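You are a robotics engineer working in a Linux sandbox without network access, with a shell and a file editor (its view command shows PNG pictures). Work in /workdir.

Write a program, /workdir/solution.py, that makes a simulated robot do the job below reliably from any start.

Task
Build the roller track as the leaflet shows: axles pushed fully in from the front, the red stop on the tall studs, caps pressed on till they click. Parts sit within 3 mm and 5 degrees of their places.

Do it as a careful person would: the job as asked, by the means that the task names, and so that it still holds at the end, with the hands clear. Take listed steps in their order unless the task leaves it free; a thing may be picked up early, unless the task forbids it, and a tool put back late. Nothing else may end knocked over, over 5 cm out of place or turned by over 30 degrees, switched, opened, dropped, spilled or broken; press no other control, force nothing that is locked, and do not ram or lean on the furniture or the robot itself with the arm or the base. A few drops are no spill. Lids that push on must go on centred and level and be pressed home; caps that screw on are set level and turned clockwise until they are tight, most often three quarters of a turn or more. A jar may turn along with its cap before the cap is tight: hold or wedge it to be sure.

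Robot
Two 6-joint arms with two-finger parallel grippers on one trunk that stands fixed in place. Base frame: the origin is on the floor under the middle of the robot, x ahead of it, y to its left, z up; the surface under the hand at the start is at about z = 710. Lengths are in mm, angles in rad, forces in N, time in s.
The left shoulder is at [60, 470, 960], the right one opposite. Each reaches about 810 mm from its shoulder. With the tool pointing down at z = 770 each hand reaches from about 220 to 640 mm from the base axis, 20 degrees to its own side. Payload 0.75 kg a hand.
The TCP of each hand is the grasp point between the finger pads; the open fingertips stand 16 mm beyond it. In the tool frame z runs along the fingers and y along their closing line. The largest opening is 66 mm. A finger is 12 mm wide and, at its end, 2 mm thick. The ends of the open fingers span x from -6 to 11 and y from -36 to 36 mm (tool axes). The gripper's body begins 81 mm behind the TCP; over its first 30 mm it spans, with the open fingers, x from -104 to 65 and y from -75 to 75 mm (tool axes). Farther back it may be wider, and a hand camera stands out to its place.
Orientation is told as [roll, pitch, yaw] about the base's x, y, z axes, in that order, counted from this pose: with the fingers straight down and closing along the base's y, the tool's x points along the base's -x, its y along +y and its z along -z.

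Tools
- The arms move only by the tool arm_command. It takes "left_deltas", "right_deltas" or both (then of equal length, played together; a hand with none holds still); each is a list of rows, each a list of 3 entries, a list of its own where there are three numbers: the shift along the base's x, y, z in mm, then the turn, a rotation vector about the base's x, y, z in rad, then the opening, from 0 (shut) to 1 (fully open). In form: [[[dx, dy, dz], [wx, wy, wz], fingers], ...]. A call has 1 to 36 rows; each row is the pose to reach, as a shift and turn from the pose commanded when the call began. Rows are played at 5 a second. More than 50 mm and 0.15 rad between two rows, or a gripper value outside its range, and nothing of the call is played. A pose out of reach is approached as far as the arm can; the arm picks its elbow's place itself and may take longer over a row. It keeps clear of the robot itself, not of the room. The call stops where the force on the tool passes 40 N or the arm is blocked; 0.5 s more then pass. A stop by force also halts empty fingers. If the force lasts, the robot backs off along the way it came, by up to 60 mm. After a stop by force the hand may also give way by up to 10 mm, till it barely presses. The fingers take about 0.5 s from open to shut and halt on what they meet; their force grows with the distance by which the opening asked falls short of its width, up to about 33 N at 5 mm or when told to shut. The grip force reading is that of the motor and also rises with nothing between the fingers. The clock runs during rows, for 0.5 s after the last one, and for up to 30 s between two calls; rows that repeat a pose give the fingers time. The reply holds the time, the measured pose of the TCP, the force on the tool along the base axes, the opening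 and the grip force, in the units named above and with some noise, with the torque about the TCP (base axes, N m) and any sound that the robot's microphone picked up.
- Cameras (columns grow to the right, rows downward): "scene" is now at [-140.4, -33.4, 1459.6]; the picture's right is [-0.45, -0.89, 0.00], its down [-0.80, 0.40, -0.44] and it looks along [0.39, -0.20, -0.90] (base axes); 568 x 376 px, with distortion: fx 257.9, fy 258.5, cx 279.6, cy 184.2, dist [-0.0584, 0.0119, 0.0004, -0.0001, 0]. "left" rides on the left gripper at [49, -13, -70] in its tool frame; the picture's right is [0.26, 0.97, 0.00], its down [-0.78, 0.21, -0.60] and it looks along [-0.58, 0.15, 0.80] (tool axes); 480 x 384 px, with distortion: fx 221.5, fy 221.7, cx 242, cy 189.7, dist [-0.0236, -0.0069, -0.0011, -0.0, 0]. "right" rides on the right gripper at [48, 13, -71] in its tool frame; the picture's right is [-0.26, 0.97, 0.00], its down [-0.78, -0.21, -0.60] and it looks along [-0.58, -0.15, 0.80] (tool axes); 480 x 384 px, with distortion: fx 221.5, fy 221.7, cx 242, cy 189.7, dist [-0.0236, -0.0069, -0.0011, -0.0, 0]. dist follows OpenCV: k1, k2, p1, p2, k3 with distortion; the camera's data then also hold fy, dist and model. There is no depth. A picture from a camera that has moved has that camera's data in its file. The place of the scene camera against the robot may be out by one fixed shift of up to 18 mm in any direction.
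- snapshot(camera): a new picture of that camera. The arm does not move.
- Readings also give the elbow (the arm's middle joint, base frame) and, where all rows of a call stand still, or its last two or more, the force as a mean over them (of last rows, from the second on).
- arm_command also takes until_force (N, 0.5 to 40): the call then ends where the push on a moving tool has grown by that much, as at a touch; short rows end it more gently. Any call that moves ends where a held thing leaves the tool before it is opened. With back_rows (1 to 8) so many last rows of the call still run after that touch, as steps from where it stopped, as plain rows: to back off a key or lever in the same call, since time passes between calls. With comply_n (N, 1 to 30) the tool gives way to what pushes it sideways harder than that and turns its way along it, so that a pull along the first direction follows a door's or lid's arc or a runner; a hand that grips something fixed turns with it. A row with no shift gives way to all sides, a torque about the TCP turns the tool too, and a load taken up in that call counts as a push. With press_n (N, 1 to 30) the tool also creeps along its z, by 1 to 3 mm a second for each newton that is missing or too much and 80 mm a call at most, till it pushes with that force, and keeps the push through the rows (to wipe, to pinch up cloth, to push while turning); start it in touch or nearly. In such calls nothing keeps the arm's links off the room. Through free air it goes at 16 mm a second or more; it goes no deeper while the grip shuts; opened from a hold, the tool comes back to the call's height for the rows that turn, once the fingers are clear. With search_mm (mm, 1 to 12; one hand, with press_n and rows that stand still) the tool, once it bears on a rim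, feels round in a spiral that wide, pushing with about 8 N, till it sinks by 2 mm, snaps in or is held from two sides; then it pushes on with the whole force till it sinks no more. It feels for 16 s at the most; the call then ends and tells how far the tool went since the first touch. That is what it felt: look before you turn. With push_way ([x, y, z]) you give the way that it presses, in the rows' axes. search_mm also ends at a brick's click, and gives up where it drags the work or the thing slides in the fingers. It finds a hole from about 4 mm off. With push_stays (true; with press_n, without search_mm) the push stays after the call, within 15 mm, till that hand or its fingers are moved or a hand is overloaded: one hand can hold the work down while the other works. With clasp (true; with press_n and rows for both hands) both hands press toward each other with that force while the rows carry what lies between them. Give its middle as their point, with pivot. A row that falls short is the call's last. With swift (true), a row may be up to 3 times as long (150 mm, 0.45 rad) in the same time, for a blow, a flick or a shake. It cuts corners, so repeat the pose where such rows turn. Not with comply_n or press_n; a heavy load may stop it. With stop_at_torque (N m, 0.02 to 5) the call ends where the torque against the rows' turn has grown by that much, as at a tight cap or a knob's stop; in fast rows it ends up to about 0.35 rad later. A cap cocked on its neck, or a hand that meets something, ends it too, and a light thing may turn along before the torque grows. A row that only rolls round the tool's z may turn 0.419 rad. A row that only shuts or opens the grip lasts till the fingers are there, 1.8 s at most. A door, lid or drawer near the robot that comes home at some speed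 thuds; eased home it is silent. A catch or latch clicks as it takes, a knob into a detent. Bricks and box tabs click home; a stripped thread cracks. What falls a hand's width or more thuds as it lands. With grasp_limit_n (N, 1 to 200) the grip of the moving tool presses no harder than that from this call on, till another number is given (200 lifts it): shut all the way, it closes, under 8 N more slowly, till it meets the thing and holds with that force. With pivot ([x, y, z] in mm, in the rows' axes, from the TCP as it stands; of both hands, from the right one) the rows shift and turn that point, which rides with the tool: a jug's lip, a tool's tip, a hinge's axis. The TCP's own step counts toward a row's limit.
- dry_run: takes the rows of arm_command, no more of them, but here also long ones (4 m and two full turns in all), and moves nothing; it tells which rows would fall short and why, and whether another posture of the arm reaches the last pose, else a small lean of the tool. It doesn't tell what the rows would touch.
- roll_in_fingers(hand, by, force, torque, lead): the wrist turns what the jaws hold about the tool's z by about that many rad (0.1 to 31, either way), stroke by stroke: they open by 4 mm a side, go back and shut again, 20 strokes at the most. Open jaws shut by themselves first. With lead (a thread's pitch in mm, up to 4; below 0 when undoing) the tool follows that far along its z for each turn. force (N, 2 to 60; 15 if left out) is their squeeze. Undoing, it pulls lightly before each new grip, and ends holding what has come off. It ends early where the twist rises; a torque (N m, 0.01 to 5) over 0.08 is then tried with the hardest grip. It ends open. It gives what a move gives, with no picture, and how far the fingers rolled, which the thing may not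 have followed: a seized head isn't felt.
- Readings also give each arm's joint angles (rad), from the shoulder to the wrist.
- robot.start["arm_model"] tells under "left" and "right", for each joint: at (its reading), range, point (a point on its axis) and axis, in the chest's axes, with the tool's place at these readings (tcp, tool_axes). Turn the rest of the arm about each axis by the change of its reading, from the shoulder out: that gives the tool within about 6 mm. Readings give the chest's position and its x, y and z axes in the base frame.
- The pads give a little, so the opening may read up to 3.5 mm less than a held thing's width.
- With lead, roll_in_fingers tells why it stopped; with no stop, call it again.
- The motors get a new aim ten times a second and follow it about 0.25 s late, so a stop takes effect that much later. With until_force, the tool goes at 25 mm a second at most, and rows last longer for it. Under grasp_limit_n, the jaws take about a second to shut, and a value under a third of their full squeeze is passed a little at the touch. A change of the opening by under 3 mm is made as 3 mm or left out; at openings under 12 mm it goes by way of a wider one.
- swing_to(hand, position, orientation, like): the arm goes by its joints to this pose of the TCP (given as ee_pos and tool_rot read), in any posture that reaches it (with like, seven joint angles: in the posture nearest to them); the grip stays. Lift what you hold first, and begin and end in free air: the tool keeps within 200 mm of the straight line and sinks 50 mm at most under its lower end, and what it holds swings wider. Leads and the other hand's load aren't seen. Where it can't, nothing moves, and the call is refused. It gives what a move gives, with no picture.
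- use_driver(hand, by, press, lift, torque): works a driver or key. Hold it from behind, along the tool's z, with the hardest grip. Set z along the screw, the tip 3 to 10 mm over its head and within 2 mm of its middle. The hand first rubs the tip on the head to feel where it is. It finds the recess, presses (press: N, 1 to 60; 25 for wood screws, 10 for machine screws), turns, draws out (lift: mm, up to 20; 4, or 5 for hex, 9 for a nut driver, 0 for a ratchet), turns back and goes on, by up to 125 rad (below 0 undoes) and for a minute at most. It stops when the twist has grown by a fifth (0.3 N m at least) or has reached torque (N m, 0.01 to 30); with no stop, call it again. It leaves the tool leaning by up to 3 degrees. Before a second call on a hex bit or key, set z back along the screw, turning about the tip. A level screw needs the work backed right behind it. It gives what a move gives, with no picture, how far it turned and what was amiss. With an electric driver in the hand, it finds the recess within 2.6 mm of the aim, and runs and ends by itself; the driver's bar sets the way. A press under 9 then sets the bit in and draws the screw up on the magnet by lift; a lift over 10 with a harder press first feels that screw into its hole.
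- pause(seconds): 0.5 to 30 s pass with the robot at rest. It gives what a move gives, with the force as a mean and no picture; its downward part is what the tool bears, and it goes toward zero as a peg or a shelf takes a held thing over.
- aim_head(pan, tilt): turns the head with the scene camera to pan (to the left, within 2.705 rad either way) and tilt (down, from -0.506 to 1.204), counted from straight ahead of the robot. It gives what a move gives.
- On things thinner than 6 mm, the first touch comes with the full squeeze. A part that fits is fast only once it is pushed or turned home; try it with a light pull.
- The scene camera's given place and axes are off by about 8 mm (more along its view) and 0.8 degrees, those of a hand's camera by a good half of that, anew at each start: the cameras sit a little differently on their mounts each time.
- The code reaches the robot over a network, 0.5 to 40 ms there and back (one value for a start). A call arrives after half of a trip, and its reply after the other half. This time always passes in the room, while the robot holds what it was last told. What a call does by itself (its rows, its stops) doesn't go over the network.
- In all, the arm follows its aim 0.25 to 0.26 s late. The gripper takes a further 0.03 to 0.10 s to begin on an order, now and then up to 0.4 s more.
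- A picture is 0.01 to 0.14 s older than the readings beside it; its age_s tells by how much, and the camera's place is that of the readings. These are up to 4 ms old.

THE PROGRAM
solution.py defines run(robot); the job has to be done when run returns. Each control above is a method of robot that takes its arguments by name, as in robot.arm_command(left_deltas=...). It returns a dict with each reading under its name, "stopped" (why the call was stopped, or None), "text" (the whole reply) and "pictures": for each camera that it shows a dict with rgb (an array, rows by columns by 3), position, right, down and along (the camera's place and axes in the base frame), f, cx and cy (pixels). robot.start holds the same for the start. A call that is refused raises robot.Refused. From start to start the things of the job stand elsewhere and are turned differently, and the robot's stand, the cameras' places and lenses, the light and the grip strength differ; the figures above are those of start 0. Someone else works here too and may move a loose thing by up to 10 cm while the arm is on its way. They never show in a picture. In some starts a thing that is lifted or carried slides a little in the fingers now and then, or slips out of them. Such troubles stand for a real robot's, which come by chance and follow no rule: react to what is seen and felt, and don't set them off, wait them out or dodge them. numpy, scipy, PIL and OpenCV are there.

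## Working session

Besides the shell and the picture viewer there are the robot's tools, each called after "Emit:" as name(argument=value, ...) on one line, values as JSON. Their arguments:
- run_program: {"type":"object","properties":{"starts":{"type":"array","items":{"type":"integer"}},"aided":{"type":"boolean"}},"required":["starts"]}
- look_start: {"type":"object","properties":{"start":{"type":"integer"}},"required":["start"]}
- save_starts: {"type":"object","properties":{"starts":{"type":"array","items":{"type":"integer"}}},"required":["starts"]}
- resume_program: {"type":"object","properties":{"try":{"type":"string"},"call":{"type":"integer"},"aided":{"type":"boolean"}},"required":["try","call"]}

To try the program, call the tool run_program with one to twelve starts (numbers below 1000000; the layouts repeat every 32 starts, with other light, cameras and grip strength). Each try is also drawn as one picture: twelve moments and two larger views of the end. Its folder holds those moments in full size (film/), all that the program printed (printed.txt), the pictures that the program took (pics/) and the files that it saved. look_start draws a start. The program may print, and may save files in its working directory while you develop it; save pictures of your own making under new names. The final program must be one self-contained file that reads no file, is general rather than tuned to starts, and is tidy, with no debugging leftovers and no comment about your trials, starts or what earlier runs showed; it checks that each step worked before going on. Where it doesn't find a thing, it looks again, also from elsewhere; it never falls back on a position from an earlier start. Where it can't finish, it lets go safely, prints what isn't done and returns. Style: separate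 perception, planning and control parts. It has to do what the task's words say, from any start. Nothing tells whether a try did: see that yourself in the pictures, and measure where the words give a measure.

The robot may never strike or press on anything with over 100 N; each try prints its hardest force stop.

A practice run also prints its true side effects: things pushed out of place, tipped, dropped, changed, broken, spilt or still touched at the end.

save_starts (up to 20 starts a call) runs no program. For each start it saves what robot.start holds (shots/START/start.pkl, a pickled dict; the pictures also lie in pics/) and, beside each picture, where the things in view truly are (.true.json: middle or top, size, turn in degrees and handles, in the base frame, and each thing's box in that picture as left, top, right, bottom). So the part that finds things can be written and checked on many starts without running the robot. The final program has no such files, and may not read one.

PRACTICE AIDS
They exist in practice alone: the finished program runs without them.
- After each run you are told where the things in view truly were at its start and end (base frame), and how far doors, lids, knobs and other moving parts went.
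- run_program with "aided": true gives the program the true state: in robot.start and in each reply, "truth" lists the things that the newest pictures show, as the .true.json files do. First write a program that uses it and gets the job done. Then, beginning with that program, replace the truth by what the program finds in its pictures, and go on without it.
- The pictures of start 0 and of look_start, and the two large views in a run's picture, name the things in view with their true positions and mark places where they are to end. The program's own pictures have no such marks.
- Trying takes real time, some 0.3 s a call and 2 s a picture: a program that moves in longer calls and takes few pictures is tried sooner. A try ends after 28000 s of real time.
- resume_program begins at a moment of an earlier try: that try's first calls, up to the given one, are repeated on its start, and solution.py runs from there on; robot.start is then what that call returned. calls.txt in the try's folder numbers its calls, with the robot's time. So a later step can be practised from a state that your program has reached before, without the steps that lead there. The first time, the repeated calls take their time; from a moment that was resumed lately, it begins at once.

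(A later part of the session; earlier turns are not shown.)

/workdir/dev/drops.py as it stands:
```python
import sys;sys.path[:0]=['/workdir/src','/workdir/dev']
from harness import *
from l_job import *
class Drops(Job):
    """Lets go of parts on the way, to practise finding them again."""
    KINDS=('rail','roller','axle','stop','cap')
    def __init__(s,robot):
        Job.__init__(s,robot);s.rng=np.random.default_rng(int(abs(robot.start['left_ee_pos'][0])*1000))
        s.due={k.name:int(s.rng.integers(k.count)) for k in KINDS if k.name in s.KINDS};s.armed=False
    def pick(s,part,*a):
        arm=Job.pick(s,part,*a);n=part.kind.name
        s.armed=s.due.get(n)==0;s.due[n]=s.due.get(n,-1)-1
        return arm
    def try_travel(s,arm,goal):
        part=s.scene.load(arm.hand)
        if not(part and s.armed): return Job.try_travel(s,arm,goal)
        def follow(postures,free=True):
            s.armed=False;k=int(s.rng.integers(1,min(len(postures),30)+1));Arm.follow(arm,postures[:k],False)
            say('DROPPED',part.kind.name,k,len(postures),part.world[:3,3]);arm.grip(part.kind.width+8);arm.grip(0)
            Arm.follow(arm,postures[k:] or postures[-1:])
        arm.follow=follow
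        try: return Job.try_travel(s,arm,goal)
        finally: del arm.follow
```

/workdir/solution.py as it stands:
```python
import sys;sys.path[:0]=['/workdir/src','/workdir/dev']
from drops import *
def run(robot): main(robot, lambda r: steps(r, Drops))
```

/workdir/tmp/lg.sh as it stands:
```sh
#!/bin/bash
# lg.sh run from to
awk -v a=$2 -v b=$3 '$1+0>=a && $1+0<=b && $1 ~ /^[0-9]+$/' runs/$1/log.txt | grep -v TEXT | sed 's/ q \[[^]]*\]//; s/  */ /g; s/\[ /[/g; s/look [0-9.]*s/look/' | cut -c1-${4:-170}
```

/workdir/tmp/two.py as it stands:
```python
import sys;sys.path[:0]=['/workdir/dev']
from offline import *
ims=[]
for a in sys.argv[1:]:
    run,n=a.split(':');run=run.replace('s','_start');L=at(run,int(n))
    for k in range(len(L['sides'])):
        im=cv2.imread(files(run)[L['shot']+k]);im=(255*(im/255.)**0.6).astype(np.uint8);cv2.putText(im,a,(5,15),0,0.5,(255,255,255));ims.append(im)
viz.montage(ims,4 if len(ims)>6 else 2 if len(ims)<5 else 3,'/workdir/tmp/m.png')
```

```bash
cd /workdir && for f in $(grep -l "slipped out" runs/0[2-5]*/log.txt); do if ! grep -q DROPPED $f; then d=$(dirname $f); if ! grep -q drops $d/solution.py; then n=$(grep "slipped out" $f | head -1 | awk '{print $1}'); echo "## $d"; bash tmp/lg.sh $(basename $d) $((n-5)) $n 120 | grep -v "look\|keys\|target" | tail -5;  grep "leaves\|left the" $f | head -1 | cut -c1-200; fi; fi; done 2>&1 | tail -70
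```

```text
 790  839.4 STOPPED arm_command stopped in row 5 (right hand): the held thing left the tool; the commanded pose is now the measured one
## runs/020_start11
 520 546.0 move r 1 miss [0.3 -0.5 0.2 0.1 -0.3 -0.2] F [1.3, 0.6, 2.1] w 31.9
 521 546.0 close 55/0.36 [-0.3 -0.9 -0.8]
 523 548.3 move r 3 miss [-3.3 1.1 -11.3 -0.2 0.6 0.2] F [5.0, 9.1, -16.7] w 14.6
 525 550.7 STOPPED arm_command stopped in row 5 (right hand): the held thing left the tool; the commanded pose is now th
 525 550.7 TROUBLE 1 the axle slipped out of the fingers
 525  550.7 STOPPED arm_command stopped in row 5 (right hand): the held thing left the tool; the commanded pose is now the measured one
## runs/020_start14
 29 49.7 move r 2 miss [0.5 0.3 0.4 0.3 -0.3 -0.1] F [0.8, 1.1, 2.8] w 30.0
 30 49.7 close 240/0.63 [0.7 0.1 0.1]
 32 51.9 move r 3 miss [-1.6 -0.6 -1.9 -0.2 0.3 0.1] F [-0.8, -1.1, -5.5] w 13.7
 34 55.1 STOPPED arm_command stopped in row 8 (right hand): the held thing left the tool; the commanded pose is now the 
 34 55.1 TROUBLE 0 the rail slipped out of the fingers
  34   55.1 STOPPED arm_command stopped in row 8 (right hand): the held thing left the tool; the commanded pose is now the measured one
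## runs/020_start21
 61 73.9 BLOCKED rail 52.2 0 [3.4 4.6 -9.4]
 62 74.9 move r 1 miss [-1.7 -1.1 -8.3 -0.1 0.5 0. ] F [-9.8, -4.8, -6.4] w 13.3
 65 78.4 STOPPED arm_command stopped in row 11 (right hand): the held thing left the tool; the commanded pose is now the
 65 78.4 TROUBLE 0 the rail slipped out of the fingers
  65   78.4 STOPPED arm_command stopped in row 11 (right hand): the held thing left the tool; the commanded pose is now the measured one
## runs/022_start14
 209 169.2 move r 1 miss [0.3 0.2 0. -0.2 0.1 -0.1] F [-3.2, -3.2, 3.3] w 30.0
 210 169.2 close 243/0.63 [-0.6 0.1 -0.1]
 212 171.4 move r 3 miss [0.7 -0.5 -0.3 0.2 0. -0.1] F [-1.2, -0.9, -3.4] w 14.4
 214 172.5 STOPPED arm_command stopped in row 1 (right hand): the held thing left the tool; the commanded pose is now th
 214 172.5 TROUBLE the rail slipped out of the fingers
 214  172.5 STOPPED arm_command stopped in row 1 (right hand): the held thing left the tool; the commanded pose is now the measured one
## runs/024_start38
 859 932.0 close 144/0.98 [0. 0.2 -1. ]
 861 934.2 move r 3 miss [-0.7 -1.4 0.4 -0.2 -0.3 0.1] F [8.3, 5.0, -4.7] w 19.6
 862 934.2 approach 0.7
 863 936.0 STOPPED arm_command stopped in row 4 (right hand): the held thing left the tool; the commanded pose is now th
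 863 936.0 TROUBLE 0 the stop slipped out of the fingers
 863  936.0 STOPPED arm_command stopped in row 4 (right hand): the held thing left the tool; the commanded pose is now the measured one
## runs/024_start78
 405 442.9 close 101/0.56 [0.7 0. 0.2]
 407 445.0 move r 3 miss [-0.6 0.1 -0.9 0. 0.2 0.3] F [4.3, -1.1, -4.5] w 14.6
 408 445.0 approach 1.5
 410 459.7 STOPPED arm_command stopped in row 29 (right hand): the held thing left the tool; the commanded pose is now t
 410 459.7 TROUBLE 0 the axle slipped out of the fingers
 410  459.7 STOPPED arm_command stopped in row 29 (right hand): the held thing left the tool; the commanded pose is now the measured one
## runs/030_start115
 950 1188.0 move r 3 miss [-0.2 1.8 0.4 0.2 -0.1 0. ] F [10.0, 4.1, -4.9] w 19.5
 951 1188.0 approach 2.5
 952 1192.7 move l 18 miss [0.9 -0.1 -1. 0.1 -0. -0.3] F [5.2, -3.1, 0.5] w 66.0
 953 1195.0 STOPPED arm_command stopped in row 5 (right hand): the held thing left the tool; the commanded pose is now t
 953 1195.0 TROUBLE 0 the stop slipped out of the fingers
 953 1195.0 STOPPED arm_command stopped in row 5 (right hand): the held thing left the tool; the commanded pose is now the measured one
## runs/030_start141
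 854 1042.5 register right False [8.8 1.6 -3.5 -3.5 -1.4 2.1] 6.5s
 854 1042.5 approach 2.0
 855 1055.4 move l 26 miss [-0.4 -0. -0.5 0.1 0.1 -0.4] F [5.2, -2.2, 1.9] w 65.9
 856 1058.1 STOPPED arm_command stopped in row 8 (right hand): the held thing left the tool; the commanded pose is now t
 856 1058.1 TROUBLE 1 the axle slipped out of the fingers
 856 1058.1 STOPPED arm_command stopped in row 8 (right hand): the held thing left the tool; the commanded pose is now the measured one
## runs/030_start78
 526 716.8 move r 3 miss [-3.7 -0.1 -9.8 -0.9 1.2 0.6] F [3.4, 3.2, -19.5] w 15.0
 527 716.8 approach 4.9
 528 724.8 move l 34 miss [1.3 0.4 -0. 0.1 0.3 -0.1] F [5.7, -2.6, 1.7] w 66.0
 529 726.5 STOPPED arm_command stopped in row 3 (right hand): the held thing left the tool; the commanded pose is now th
 529 726.5 TROUBLE 6 the axle slipped out of the fingers
 529  726.5 STOPPED arm_command stopped in row 3 (right hand): the held thing left the tool; the commanded pose is now the measured one
## runs/040_start260
 849 1006.6 close 167/0.78 [-0.3 1.1 1. ]
 851 1008.8 move r 3 miss [-1.2 -1.6 -2. -0.3 0.3 0.1] F [3.4, 1.9, -3.3] w 19.1
 852 1008.8 approach 0.1
 853 1013.6 STOPPED arm_command stopped in row 17 (right hand): the held thing left the tool; the commanded pose is now 
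 853 1013.6 TROUBLE 0 the stop slipped out of the fingers
 853 1013.6 STOPPED arm_command stopped in row 17 (right hand): the held thing left the tool; the commanded pose is now the measured one
```

```bash
cd /workdir && for s in 389 394; do echo "#### $s"; n=$(grep DROPPED runs/051_start$s/log.txt | tail -1 | awk '{print $1}'); bash tmp/lg.sh 051_start$s $((n-2)) 9999 130 | grep -v "look\|move\|keys\|target\|close\| register [0-9]\|review\|seek\|choose\|approach\|checkp" | head -32; done;  bash tmp/lg.sh 051_start403 46 64 150 | grep -v "look\|seek\|choose"
```

```text
#### 389
 147 175.2 DROPPED roller 1 17 [-130.6 198.8 59.1]
 149 177.8 TROUBLE 0 the roller slipped out of the fingers
 157 197.7 roller [-130.7 229.1 14.7] 158 0.97
 157 197.7 fetch 5.1 left [-130.4 316.5 14.9] [-0.2 105. 40.7]
 193 259.9 fetch 5.9 right [0.7 106. 40.7] None
 230 314.5 placed roller 132/0.95 [0. 1.1]
 231 315.9 === step 5 roller [-63.]
 231 315.9 fetch 3.4 left [-18.2 316.5 15.2] [-0.1 105. 40.7]
 267 374.9 fetch 5.4 right [-1.1 106.2 40.6] None
 313 432.4 placed roller 109/1.00 [0.6 0.8]
 314 433.8 === step 6 roller [-21.]
 314 433.8 fetch 3.4 left [-18. 258.3 15.1] [-0. 105. 40.7]
 360 500.5 fetch 4.7 right [0.3 104.4 40.9] None
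 389 547.4 BLOCKED roller 28.3 0 [3. -0.1 -2.6]
 415 567.1 placed roller 117/0.99 [-0.1 1. ]
 416 568.5 === step 7 roller [21.]
 416 568.5 fetch 15.0 left [-18.2 200. 15.1] None
 454 630.3 placed roller 159/0.76 [0.3 1. ]
 455 631.7 === step 8 roller [63.]
 455 631.7 TROUBLE 0 no roller can be brought to its place
 456 662.8 TROUBLE 1 no roller can be brought to its place
 460 710.3 TROUBLE 2 no roller can be brought to its place
 460 710.3 TROUBLE 3 no roller can be brought to its place
 460 710.3 TROUBLE 4 no roller can be brought to its place
 462 742.1 TROUBLE 5 no roller can be brought to its place
 462 742.1 TROUBLE 6 no roller can be brought to its place
 462 742.1 TROUBLE 7 no roller can be brought to its place
 462 742.1 FAILED 8 no roller can be brought to its place
 464 773.6 === retire None
 464 773.6 end cpu 433 ['VmHWM:\t 266712 kB\n']
#### 394
1034 1328.8 DROPPED stop 11 26 [78.7 -38.8 82. ]
1036 1330.7 TROUBLE 0 the stop slipped out of the fingers
1043 1341.7 stop [126. -76.6 8.2] 270 0.97
1043 1341.7 TROUBLE 1 no stop can be brought to its place
1045 1370.5 TROUBLE 2 no stop can be brought to its place
1045 1370.5 TROUBLE 3 no stop can be brought to its place
1045 1370.5 TROUBLE 4 no stop can be brought to its place
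1047 1402.0 TROUBLE 5 no stop can be brought to its place
1047 1402.0 TROUBLE 6 no stop can be brought to its place
1047 1402.0 TROUBLE 7 no stop can be brought to its place
1047 1402.0 FAILED 16 no stop can be brought to its place
1049 1433.7 === retire None
1049 1433.7 end cpu 386 ['VmHWM:\t 284512 kB\n']
 46 83.5 review 776 0.94
 46 83.5 rail [-140.8 76.8 37.4] 502 0.94
 46 83.5 fetch 63.1 right [-140.8 76.8 37.4] [-112. -45. 21.]
 47 107.2 move r 17 miss [-0.3 -0.1 -1.1 -0.2 -0.2 0.3] F [-8.1, -8.0, 1.1] w 65.9
 48 107.2 target rail 142/1.00 [0.2 0.5 0.1]
 49 108.4 move r 2 miss [-0.1 1.2 -1.3 0. -0.1 0.1] F [2.2, 1.6, 2.2] w 65.9
 50 108.4 target rail 157/1.00 [0. 0.7 0. ]
 52 110.5 move r 3 miss [6.8 0. 13. 0.5 -0.3 -0.1] F [4.8, -3.6, 21.3] w 27.2
 53 110.5 close 162/0.99 [7.9 -0.9 17.5]
 53 110.5 TROUBLE 1 the hand is kept from the rail
 55 113.3 move l 1 miss [-0.8 0.7 -0.6 0.1 -0.1 0. ] F [-4.1, 2.7, -1.8] w 66.1
 56 118.3 move r 22 miss [0.9 0.3 -1.8 0.1 0. -0. ] F [4.7, 1.1, 2.0] w 66.1
 56 118.3 fetch 64.1 left [-140.9 77.6 37.3] [-112. 0. 21.]
 57 135.0 move l 24 miss [0.5 -1.2 -0.6 0.1 -0.2 -0. ] F [-5.7, 6.3, 1.8] w 66.1
 58 135.0 target rail 253/0.89 [0.4 -0.4 0.4]
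 59 136.1 move l 2 miss [0.2 0.7 -0.9 0.1 0.3 0.2] F [-5.9, 6.0, 1.2] w 66.1
 60 136.1 target rail 237/0.91 [0.5 -0.4 0.5]
 62 138.3 move l 3 miss [6.4 -0.5 15.9 -1.2 -0.5 0.6] F [-5.0, 9.9, 12.9] w 26.6
 63 138.3 close 227/0.74 [8.1 2.4 20.4]
 63 138.3 TROUBLE 2 the hand is kept from the rail
 64 140.2 TROUBLE 3 no rail can be brought to its place
 64 140.2 TROUBLE 4 no rail can be brought to its place
```

```bash
cd /workdir && sed -n 14,200p src/g_scene.py; sed -n 322,345p src/i_plan.py
```

```text
class Part(Frame):
    """A part of the kit. Its parent is the hand that holds it; once it is firm, its pose in that hand is kept.

    A stray is one that has been lost and found again.
    """

    def __init__(self, kind, local, cov):
        super().__init__(local, cov, None, kind.solids)
        self.kind, self.origin, self.built, self.firm, self.stray = kind, local, False, False, False

    def become(self, kind, local):
        """Takes a bar to be of another of its kinds."""
        self.kind, self.solids, self.local = kind, kind.solids, local

    def gauge(self, opening):
        """Takes a held bar to be its twin if the opening of the fingers suits that one's width clearly better."""
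        kind, width = self.kind, opening + PAD_GIVE
        if kind.twin and abs(kind.twin.width - width) < abs(kind.width - width) - 0.2:
            self.become(kind.twin, self.local)

    @property
    def keys(self):
        return apply(self.world, self.kind.keys)

    def unrolled(self):
        """The pose of a bar once it is rolled upright about the line of its keys."""
        turn = basis(np.cross(self.world[:3, 1], Z), self.world[:3, 1])
        return pose(self.keys.mean(0) - turn @ self.kind.keys.mean(0), turn)

    def about_pads(self, cov):
        """The covariance of a held part's pose, given that of its point between the pads."""
        lever = np.eye(6)
        lever[:3, 3:] = np.cross(self.local[:3, 3] - (FINGER_X, 0, 10), np.eye(3))
        return lever @ cov @ lever.T

    def sliding(self, mm):
        """How a held part may have moved between the pads."""
        return self.about_pads(spread((mm, 0.1, mm), (0.15, 1.4 * mm, 0.15)))

    def square(self):
        """Centres a held part between the pads, and turns it flat to them."""
        t = self.local
        across, grip = t[:3, :3] @ self.kind.closing, min(apply(t, self.kind.grips), key=norm)
        turn = rot(np.cross(across, Y * np.sign(across[1])))
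        self.local = pose(grip * (1, 0, 1) + turn @ (t[:3, 3] - grip), turn @ t[:3, :3])

    def attach(self, hand, picked):
        """Notes that the hand has shut on the part."""
        self.origin = self.world if self.parent is None else None
        self.local, self.parent = inv(hand.world) @ picked, hand
        self.square()
        self.cov = self.about_pads(spread((1, 0.5, 1), (1, 2, 1)))

    def detach(self):
        self.local, self.parent, self.cov, self.firm = self.world, None, spread(1.5, 1.5), False

    def overlaps(self, other):
        """Whether so much of this part would be inside the other that they can't both be there."""
        core = apply(inv(other.world) @ self.world, np.vstack([solid.shell(-3) for solid in self.kind.filled]))
        return np.mean(np.min([solid.clearance(core) for solid in other.kind.filled], axis=0) < 0) > 0.1


def level_poses(places, yaws):
    """A level pose for each of the places at each of the yaws."""
    poses = np.tile(np.eye(4), (len(places), len(yaws), 1, 1))
    poses[:, :, :3, :3], poses[:, :, :3, 3] = turns(2, np.array(yaws)), np.array(places)[:, None]
    return poses.reshape(-1, 4, 4)


@cache
def part_marks(kind):
    """The colours of a part inside its outline, and not just outside it."""
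    return Marks(*((solid.shell(outward), solid.colour, weight / len(kind.filled))
                   for solid in kind.filled for outward, weight in ((-2.5, 1), (5, -0.5))))


def lying_poses(kind, maps, level, count=400):
    """Poses in which a part would lie at this level under the patches of its colour that the maps show."""
    middle, colour, places = apply(kind.rest, kind.solids[0].centre), NAMES.index(kind.solids[0].colour), []
    for colour_map in maps:
        pixels = np.argwhere(colour_map.maps[..., colour] > 0.2)[:, ::-1]
        eye, rays = colour_map.picture.eye, colour_map.picture.rays(pixels)
        rays = rays[rays[:, 2] < -0.1]
        places.append(eye + rays * (level + middle[2] - eye[2]) / rays[:, 2:] - middle[2] * Z)
    places = np.vstack(places)
    floor = PLATE if level == PLATE_TOP else BOARD
    over = ((places > floor.low) & (places < floor.high))[:, :2].all(1)
    places = places[(over == (level >= 0)) & (np.abs(places[:, :2] - (-60, 0)) < (200, 450)).all(1)]
    places = places[np.unique(places[:, :2] // min(kind.width / 3 + 1, 11), axis=0, return_index=True)[1]]
    yaws = np.arange(-np.pi / 2, np.pi * (1.5 if kind is AXLE else 0.5), min(kind.width, 30) / kind.length)
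    return level_poses(places[::len(places) // count + 1], yaws) @ shifted(kind.rest, -middle * (1, 1, 0))


def finger_marks(hand):
    """The colour of the fingers inside their outline, as the hand's own camera sees it, and not outside it."""
    groups = []
    for finger in hand.fingers:
        wedge = finger.solids[0]
        seen, crease = wedge.outline(apply(inv(finger.world), hand.camera.world[:3, 3]))
        seen = seen[~crease & (wedge.points[seen, 2] > -15)]
        groups += [(apply(finger.world, wedge.points[seen] - 1.5 * sign * wedge.outward[seen]), "finger", sign)
                   for sign in (1, -1)]
    return Marks(*groups)


def kit_marks(placed):
    """The colours of the board, of the base plate and of the parts placed as (kind, pose)."""
    plate = np.array([(x, y, PLATE_TOP) for x in (-54, -40, 0, 54) for y in np.linspace(-152, 152, 12)])
    groups = [(plate, "plate", 0.25)]
    groups += [(apply(t, kind.solids[0].shell(-3)[::2]), kind.solids[0].colour, kind.length / 2000)
               for kind, t in placed]
    board = np.array([(x, y, 0) for x in np.linspace(-195, 110, 9) for y in np.linspace(-340, 340, 19)])
    taken = cKDTree(np.vstack([points[:, :2] for points, _, _ in groups]))
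    return Marks(*groups, (board[taken.query(board[:, :2])[0] > 22], "board", 0.4))


class Scene:
    """What is known of the kit, its parts and the hands, kept up to date by pictures."""

    def __init__(self, robot):
        self.robot, self.parts = robot, []
        self.kit, self.room = (Frame(np.eye(4), solids=solids) for solids in (kit_solids(), room_solids()))
        self.hands = [Hand(side, robot.start) for side in SIDES]
        self.fit, self.pictures, self.last_seen = None, [], {}
        self.random, self.setbacks = np.random.default_rng(0), 0

    @property
    def bodies(self):
        return [self.kit, self.room] + self.parts + [body for hand in self.hands for body in hand.bodies]

    def partner(self, hand):
        return self.hands[1 - self.hands.index(hand)]

    def whim(self):
        """A cost drawn by chance, so that a step that has failed is planned differently."""
        return self.random.uniform(0, 3 * min(self.setbacks, 3))

    def loose(self, kind):
        return [part for part in self.parts if part.kind.proper is kind and not part.built]

    def built(self, kind):
        return [part for part in self.parts if part.kind is kind and part.built]

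    def shoot(self, hand):
        return Picture(self.robot.snapshot(camera=hand.side)["pictures"][hand.side], hand.camera, hand.gain)

    def album(self):
        """The last look's pictures, to be used along with later ones."""
        return [picture.kept([body for hand in self.hands for body in hand.bodies]) for picture in self.pictures]

    def mount_camera(self, hand, pictures):
        """Finds how the hand's camera sits from the outline of its open fingers."""
        marks, eye = finger_marks(hand), hand.camera.world[:3, 3]
        maps = [ColourMap(picture, [], marks.colours, 2) for picture in pictures]
        turn, along, fits = np.kron(np.eye(2), hand.local[:3, :3]), np.r_[hand.camera.local[:3, 2], 0, 0, 0], []
        across = hand.camera.cov - 0.95 * hand.camera.cov[0, 0] * np.outer(along, along)
        for depth in np.outer(np.linspace(-12, 12, 7), along):
            step, _ = best_step(lambda steps: marks.score(maps, moved(marks.points, -(steps + depth) @ turn.T, eye)),
                                across)
            first = {hand.camera: step + depth}
            fits.append(Fit(pictures, hand.fingers, hand.fingers, [hand.camera], (8, 5, 3, 2, 2), first))
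            fits[-1].undo()
        best = max(fits, key=lambda fit: fit.support(hand.fingers)[1])
        self.fit = best  # dev
        if best.support(hand.fingers)[1] < 0.65:
            return False
        hand.camera.nudge(best.total)
        return True

    def overview(self):
        """Seeks the kit in a picture from the head; if it is there, notes where it and its big parts are."""
        data = self.robot.snapshot(camera="scene")["pictures"]["scene"]
        eye = Frame(camera_pose(data), spread((20, 20, 15), (0.8, 0.8, 2)))
        picture, marks = Picture(data, eye), kit_marks([(ROLLER, runner) for runner in RUNNERS])
        places = [(x, y, TABLE_HEIGHT - TABLE_TOP) for x in range(300, 700, 16) for y in range(-500, 500, 16)]
        kit, _ = marks.best_pose([ColourMap(picture, [], marks.colours, 1.5, 1.8)],
                                 level_poses(places, np.arange(-42, 43, 6) * DEG), spread(10, (0.5, 0.5, 3)))
        eye.local, self.parts = inv(kit) @ eye.local, []
        picture.balance([self.kit])
        self.fit = Fit([picture], [self.kit, self.room], [self.kit], [eye], (5, 3, 2))
        if self.fit.support([self.kit])[1] < 0.4:
            return False
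        kit = camera_pose(data) @ inv(eye.local)
        kit = pose(np.r_[kit[:2, 3], TABLE_HEIGHT - TABLE_TOP], rot(rotvec(kit[:3, :3]) * Z))
        for hand in self.hands:
            hand.base = inv(kit)

def plan_press(scene, part, home, point, way, stroke):
    """The best hand, and its pose at the end, for shut fingertips to push a point of a part along the way home.

    The point and the way are in the part's frame.
    """
    best, shifts = (np.inf, None, None), np.linspace(0, -stroke * home[:3, :3] @ way, 3)
    for hand, side, lean in product(scene.hands, (1, -1), LEANS):
        r = tool_turn(part.kind, side, lean)
        if r[:, 2] @ way > 0.25:
            corner = (FINGER_X + np.clip(25 * r[:, 0] @ way, -4.9, 4.9), 0, FINGER_END)
            grip = pose(point - r @ corner, r)
            cost, t = cheapest(Space(scene, hand, (), [part]), as_picked(part.kind, home), grip, hand_skin(0), shifts,
                               best[0])
            if t is not None:
                best = (cost, hand, t @ grip)
    return best[1:]


def views(space, target, distances, elevations, across=0 * X):
    """Each (cost, posture) in which the hand's camera has the target just clear of its fingertips, the best first.

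    It is to look across the given direction rather than along it.
    """
```

```bash
cd /workdir && for f in $(grep -l "held fast" runs/0[2-5]*/log.txt); do echo -n "$(dirname $f | cut -c6-) $(grep -c DROPPED $f) $(grep -h 'held fast' $f | awk '{print $6}' | sort | uniq -c | tr -s ' \n' ' ');  "; done; echo; grep -h "would not go" runs/0[3-5]*/log.txt | awk '{print $6}' | sort | uniq -c
```

```text
044_start327 1  8 rail ;  051_start384 1  1 rail ;  051_start401 1  5 rail ;  
     93 axle
     27 cap
     18 rail
      1 roller
     16 stop
```

```bash
cd /workdir && sed -n 200,445p src/g_scene.py
```

```text
            hand.base = inv(kit)
            hand.set(hand.q, hand.opening)
        self.take_stock((ROLLER, RAIL, STOP), [picture])
        return len(self.parts) >= 4

    def missing(self, kind):
        return sum(part.kind.proper is kind for part in self.parts) < kind.count

    def seek(self, kind, pictures):
        """The best match by colour for a part that lies where no known body does; None if there is none.

        One that has been lost may have dropped straight down, have toppled over, or lie aslant on something.
        """
        maps = [ColourMap(picture, self.bodies, part_marks(kind).colours) for picture in pictures]
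        last, level = self.last_seen.get(kind.name), spread((4, 4, 0.2), (0.2, 0.2, 3))
        aslant = spread((6, 12, 8), (5, 25, 3)) if kind.twin else spread(6, 10)
        guesses, found = [], []
        for form in [kind] if last is None else kind.outlines:
            guesses.append((form, np.vstack([lying_poses(form, maps, z) for z in (0, TABLE_TOP)]), level, 1))
            if last is not None:
                guesses.append((form, lying_poses(form, maps, PLATE_TOP), level, 1))
                guesses += [(form, lying_poses(form, maps, z, 100), aslant, 0.8) for z in (-4, 8, 26, 50)]
        if last is not None:
            drops = np.array([shifted(last, -drop * Z) for drop in range(0, int(max(last[2, 3], 1)), 3)])
            guesses.append((kind, drops, spread(3, 3), 0.9))
        for form, poses, cov, odds in guesses:
            t, score = part_marks(form).best_pose(maps, poses, cov, 5 if odds == 1 else 9) if len(poses) else (None, 0)
            if score * odds > 0.3:
                part = Part(form, t, in_axes(t, cov))
                fit = Fit(pictures, self.bodies + [part], [part], [part], (4, 3, 2) if odds == 1 else (6, 4, 3, 2))
                found.append((odds * score * (fit.support([part])[1] + 0.1), part))
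                print("seek", form.name, form.width, part.world[:3, 3], rotvec(part.world[:3, :3]) / DEG, round(score, 2), "%d/%.2f" % fit.support([part]), odds)  # dev
                if odds == 1:
                    fit.undo()
        return max(found, key=lambda entry: entry[0], default=(0, None))[1]

    def confirm(self, new, pictures):
        """Fits parts that were added on a guess, and takes back those whose outlines the pictures don't show."""
        for part in new:
            part.stray = part.kind.name in self.last_seen
            if part.stray and part.kind.twin:
                self.reconsider(part, pictures)
        if new:
            fit = Fit(pictures, self.bodies, new, new, (4, 3, 2))
            fit.accept()
            for part in new:
                part.cov = part.cov + spread((2, 2, 0.2), (0.2, 0.2, 1))
                expected, share = fit.support([part])
                print(part.kind.name, part.world[:3, 3], expected, round(share, 2))  # dev
                earlier = [other for other in self.parts[:self.parts.index(part)] if other.kind.name == part.kind.name]
                if any(map(part.overlaps, earlier)) or expected < (30 if part.kind is AXLE else 8) or share < 0.45:
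                    self.parts.remove(part)

    def choose(self, part, options, cov, pictures, windows):
        """Makes a bar that one of the (kind, pose, bonus) options whose outline, and holes above all, fit best."""
        fitted = []
        for kind, local, bonus in options:
            part.become(kind, local)
            part.cov = in_axes(local, cov)
            fit = Fit(pictures, self.bodies, [part], [part], windows)
            (expected, share), holes = (fit.support([part], None, name) for name in (kind.solids[0].colour, "hole"))
            overturned = part.local[2, 2] < 0.64
            fitted.append((expected * (share - 0.75 + bonus - overturned) + 2 * np.prod(holes), kind, part.local))
        print("choose", [(round(o[0]), round(o[1].width), round(o[2][1, 3]), round(np.arcsin(o[2][2, 0]) / DEG)) for o in sorted(fitted, key=lambda o: -o[0])[:5]])  # dev
        part.become(*max(fitted, key=lambda entry: entry[0])[1:])

    def reconsider(self, part, pictures):
        """Settles how far a bar is rolled over, then which of the twins it is and where its ends are."""
        kind, level = part.kind.proper, pose(part.local[:3, 3], part.unrolled()[:3, :3])
        rolled = [(form, level @ pose(r=rot(roll * DEG * Y)), 0.1 * (roll == 0))
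                  for form in kind.outlines for roll in either_way(15, 30, 45)]
        self.choose(part, rolled, spread(4, (2, 6, 2)), pictures, (6, 4, 3, 2))
        shifted_twins = [(form, part.local @ pose(shift * Y) @ turn, 0.02 * (form is kind))
                         for form, turn in ((part.kind, np.eye(4)), (part.kind.twin, HALF_TURN))
                         for shift in either_way(*np.arange(6, kind.length / 7, 6))]
        self.choose(part, shifted_twins, spread(2, 1), pictures, (3, 2))

    def tumble(self, part):
        """Settles from a close look whether a cap is as it was thought to be, upright, on its head or on its side."""
        sideways = [rot(Z * yaw) @ rot(Y * np.pi / 2) for yaw in np.arange(0, 360, 20) * DEG]
        thought, fitted = part.local, []
        for turn in [thought[:3, :3], np.eye(3), rot(Y * np.pi)] + sideways:
            part.local, part.cov = pose(thought[:3, 3], turn), spread((3, 3, 1), (1, 1, 6))
            fit = Fit(self.pictures, self.bodies, [part], [part], (5, 3, 2, 2))
            fitted.append((fit.sharpness() + 0.15 * (not fitted), part.local, fit))
        print("tumble", [round(100 * entry[0]) for entry in fitted])  # dev
        _, part.local, self.fit = max(fitted, key=lambda entry: entry[0])

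    def take_stock(self, kinds, pictures):
        """Adds the parts of these kinds that are missing so far, where colours and outlines show them."""
        known = len(self.parts)
        for kind in kinds:
            while self.missing(kind) and (part := self.seek(kind, pictures)):
                self.parts.append(part)
        self.confirm(self.parts[known:], pictures)

    def vacant(self, kind, poses):
        """Those of the poses at which a part of this kind would be clear of the loose parts and of its like."""
        others = [apply(part.world, part.kind.skin) for part in self.parts
                  if part.parent is None and (not part.built or part.kind is kind)]
        taken = cKDTree(np.vstack(others + [1e4 * Z]))
        return [t for t in poses if taken.query(apply(t, kind.skin))[0].min() > 8]

    def check_saddles(self, pictures):
        """Adds the axles that lie in their saddles."""
        new = [Part(AXLE, t, spread((2, 1, 0.5), 0.5)) for t in self.vacant(AXLE, SADDLES)]
        self.parts += new
        self.confirm(new, pictures)

    def register(self, hand, picture, needed):
        """Finds a hand's pose, however roughly it is known, from its picture; tells if that shows enough outlines."""
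        standing, derivative = self.standing, hand.freedom()[1]
        marks = kit_marks([(part.kind, part.world) for part in standing[1:]])
        screens = [body for body in self.bodies if body not in standing + [self.room]]
        maps, cov = [ColourMap(picture, screens, marks.colours, 3, 1.8)], derivative @ hand.cov @ derivative.T

        def fit_from(step, windows):
            hand.nudge(step)
            picture.balance(self.bodies)
            hand.nudge(-step)
            return Fit([picture], self.bodies, standing, [hand] + standing[1:], windows, {hand: step})

        best = None
        for caution in (0.01, 1, 0.003, 0.03, 0):
            def score(steps):
                doubt = (steps.T * np.linalg.solve(cov, steps.T)).sum(0)
                return marks.score(maps, moved(marks.points, -steps, hand.local[:3, 3])) - caution * doubt

            step = hand.cov @ derivative.T @ np.linalg.solve(cov, best_step(score, cov, 1000, 7)[0])
            fit = fit_from(step, (12, 9, 6, 4, 3, 2))
            fit.undo()
            print("  register", caution, "%d/%.2f" % fit.support(standing), derivative @ fit.total[fit.slices[0]])  # dev
            if fit.support(standing)[1] > needed:
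                needed, best = fit.support(standing)[1], fit.total[fit.slices[0]]
                if needed > 0.85:
                    break
        if best is not None:
            self.fit = fit_from(best, (6, 4, 3, 2))
            self.fit.accept()
            hand.gain = picture.gain
        return best is not None

    @property
    def standing(self):
        return [self.kit] + [part for part in self.parts if part.parent is None]

    @property
    def traced(self):
        return [self.kit] + self.parts + [finger for hand in self.hands for finger in hand.fingers]

    def look(self, hands, windows=(5, 3, 2), sliding=0.5):
        """Takes a picture from each of these hands and fits all that they show; held parts may have slid so far."""
        self.pictures = [self.shoot(hand) for hand in hands]
        parts = [part for part in self.parts if not part.firm]
        for part in parts:
            part.cov = part.cov + (spread(0.05, 0.03) if part.parent is None else part.sliding(sliding))
        for hand in self.hands:
            hand.cov[hand.WANDER, hand.WANDER] += spread(0.2, 0.05)
        self.jolt(0.05)
        self.fit = Fit(self.pictures, self.bodies, self.traced, self.hands + parts, windows)
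        self.fit.accept([part for part in parts if self.fit.support([part])[1] < 0.3])

    def review(self, hand):
        """Takes a wide look, and finds the hand anew if the kit isn't where it was, as after it has been pushed."""
        self.look([hand], (10, 6, 4, 3, 2))
        expected, share = self.fit.support([self.kit])
        print("review", expected, round(share, 2))  # dev
        if expected > 120 and share < 0.4:
            known, hand.cov = hand.cov, hand.cov + 0.3 * hand.prior
            if not self.register(hand, self.pictures[0], 0.65):
                hand.cov = known
                return
            self.jolt(5)
        self.audit()

    def jolt(self, mm):
        """Allows for the board having slid on the table by about so much."""
        for hand in self.hands:
            hand.cov[hand.STAND, hand.STAND] += spread((mm, mm, 0), (0, 0, mm / 5))

    def seen(self, part):
        """Whether the last look showed the part's outline where it is thought to be."""
        expected, share = self.fit.support([part])
        return expected >= 8 and share >= 0.4

    def missed(self, part):
        """Whether the last look should have shown the part's outline, and didn't."""
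        return self.fit.support([part])[0] >= 8 and not self.seen(part)

    def relocate(self, part, cov):
        """Seeks a part in the last look's pictures, within cov of where it was thought to be; tells if it was found."""
        marks, (expected, share) = part_marks(part.kind), self.fit.support([part])
        others = [body for body in self.bodies if body is not part]
        maps = [ColourMap(picture, others, marks.colours, 1.5) for picture in self.pictures]
        turn = np.kron(np.eye(2), part.parent.world[:3, :3] if part.parent else np.eye(3))
        points, known = apply(part.world, marks.points), part.cov
        step, score = best_step(lambda steps: marks.score(maps, moved(points, steps @ turn.T, part.world[:3, 3])), cov)
        part.cov = cov
        fit = Fit(self.pictures, self.bodies, [part], [part], (8, 5, 3, 2), {part: step})
        count, better = fit.support([part])
        print("relocate", part.kind.name, expected, round(share, 2), "->", count, round(better, 2), "score", round(score, 2), fit.total[:3], fit.total[3:] / DEG)  # dev
        if better >= max(0.45, share + 0.1) and count * better >= 15:
            fit.accept()
            return True
        fit.undo()
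        part.cov = known
        return False

    def audit(self):
        """Seeks anew, or forgets, the loose parts that the last look should have shown clearly, and didn't."""
        for part in self.standing[1:]:
            expected, share = self.fit.support([part])
            if not part.built and expected >= 30 and share < (0.15 if part.kind is AXLE else 0.35):
                if not self.relocate(part, spread((10, 10, 1), (1, 1, 10))):
                    self.lose(part)

    def load(self, hand):
        return next((part for part in self.parts if part.parent is hand), None)

    def lose(self, part):
        """Forgets a part that isn't where it was thought to be."""
        self.parts.remove(part)
        self.last_seen[part.kind.name] = part.world

    def read(self, reply):
        """Takes in the robot's readings. Fingers that have shut all the way have lost what they held."""
        for hand in self.hands:
            hand.read(reply)
        for part in [part for part in self.parts if part.parent and part.parent.opening < 2]:
            self.lose(part)
            raise Trouble(f"the {part.kind.name} slipped out of the fingers")

    def doubt(self, part, hands):
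        """By how many mm pictures from these hands would leave the keys of a part in doubt."""
        estimates = self.hands + [part]
        information = block_diag(*(np.linalg.inv(hand.cov + 0.3 * hand.prior) for hand in self.hands),
                                 np.linalg.inv(spread(2, 2)))
        for hand in hands:
            edges = Edges(Picture(hand.lens, hand.camera), self.bodies, self.traced)
            jacobian = edges.linearised(estimates)
            information += jacobian.T @ (jacobian * edges.weights()[:, None])
        keys = part.keys
        jacobian = slopes(keys.repeat(3, 0), np.tile(np.eye(3), (len(keys), 1)), [part], np.zeros(keys.size, int),
                          self.kit, estimates)
        return np.sqrt(np.trace(jacobian @ np.linalg.solve(information, jacobian.T)) / len(keys))
```

```bash
cd /workdir && for f in $(grep -l "would not go" runs/0[3-5]*/log.txt); do echo -n "$(dirname $f | cut -c6- | sed s/_start/s/) $(grep -h 'would not go' $f | awk '{print $6}' | sort | uniq -c | tr -s ' \n' ' ');"; done; echo; python3 tmp/two.py 051s401:93 051s401:105 051s394:1043 051s386:103 051s384:108
```

```text
030s115  1 rail 7 stop ;030s141  4 axle ;030s35  9 axle ;030s78  1 axle ;030s85  2 axle ;030s96  3 axle ;032s14  3 rail ;038s194  2 axle ;038s206  1 axle ;038s209  2 axle ;038s211  3 rail ;039s225  1 axle ;039s231  1 cap ;039s240  1 axle ;039s249  1 rail ;039s251  1 axle ;040s259  1 axle ;041s288  9 cap ;041s295  1 axle ;041s297  1 axle 8 cap ;041s300  8 stop ;041s302  2 axle ;043s291  1 cap ;044s320  8 axle ;044s321  9 axle ;044s322  8 cap ;044s323  8 axle ;044s325  8 axle ;044s329  10 rail ;044s330  1 stop ;044s332  8 axle ;044s334  9 axle ;044s337  8 axle ;050s355  1 axle ;051s387  1 axle ;051s396  1 axle ;051s398  1 roller ;
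```

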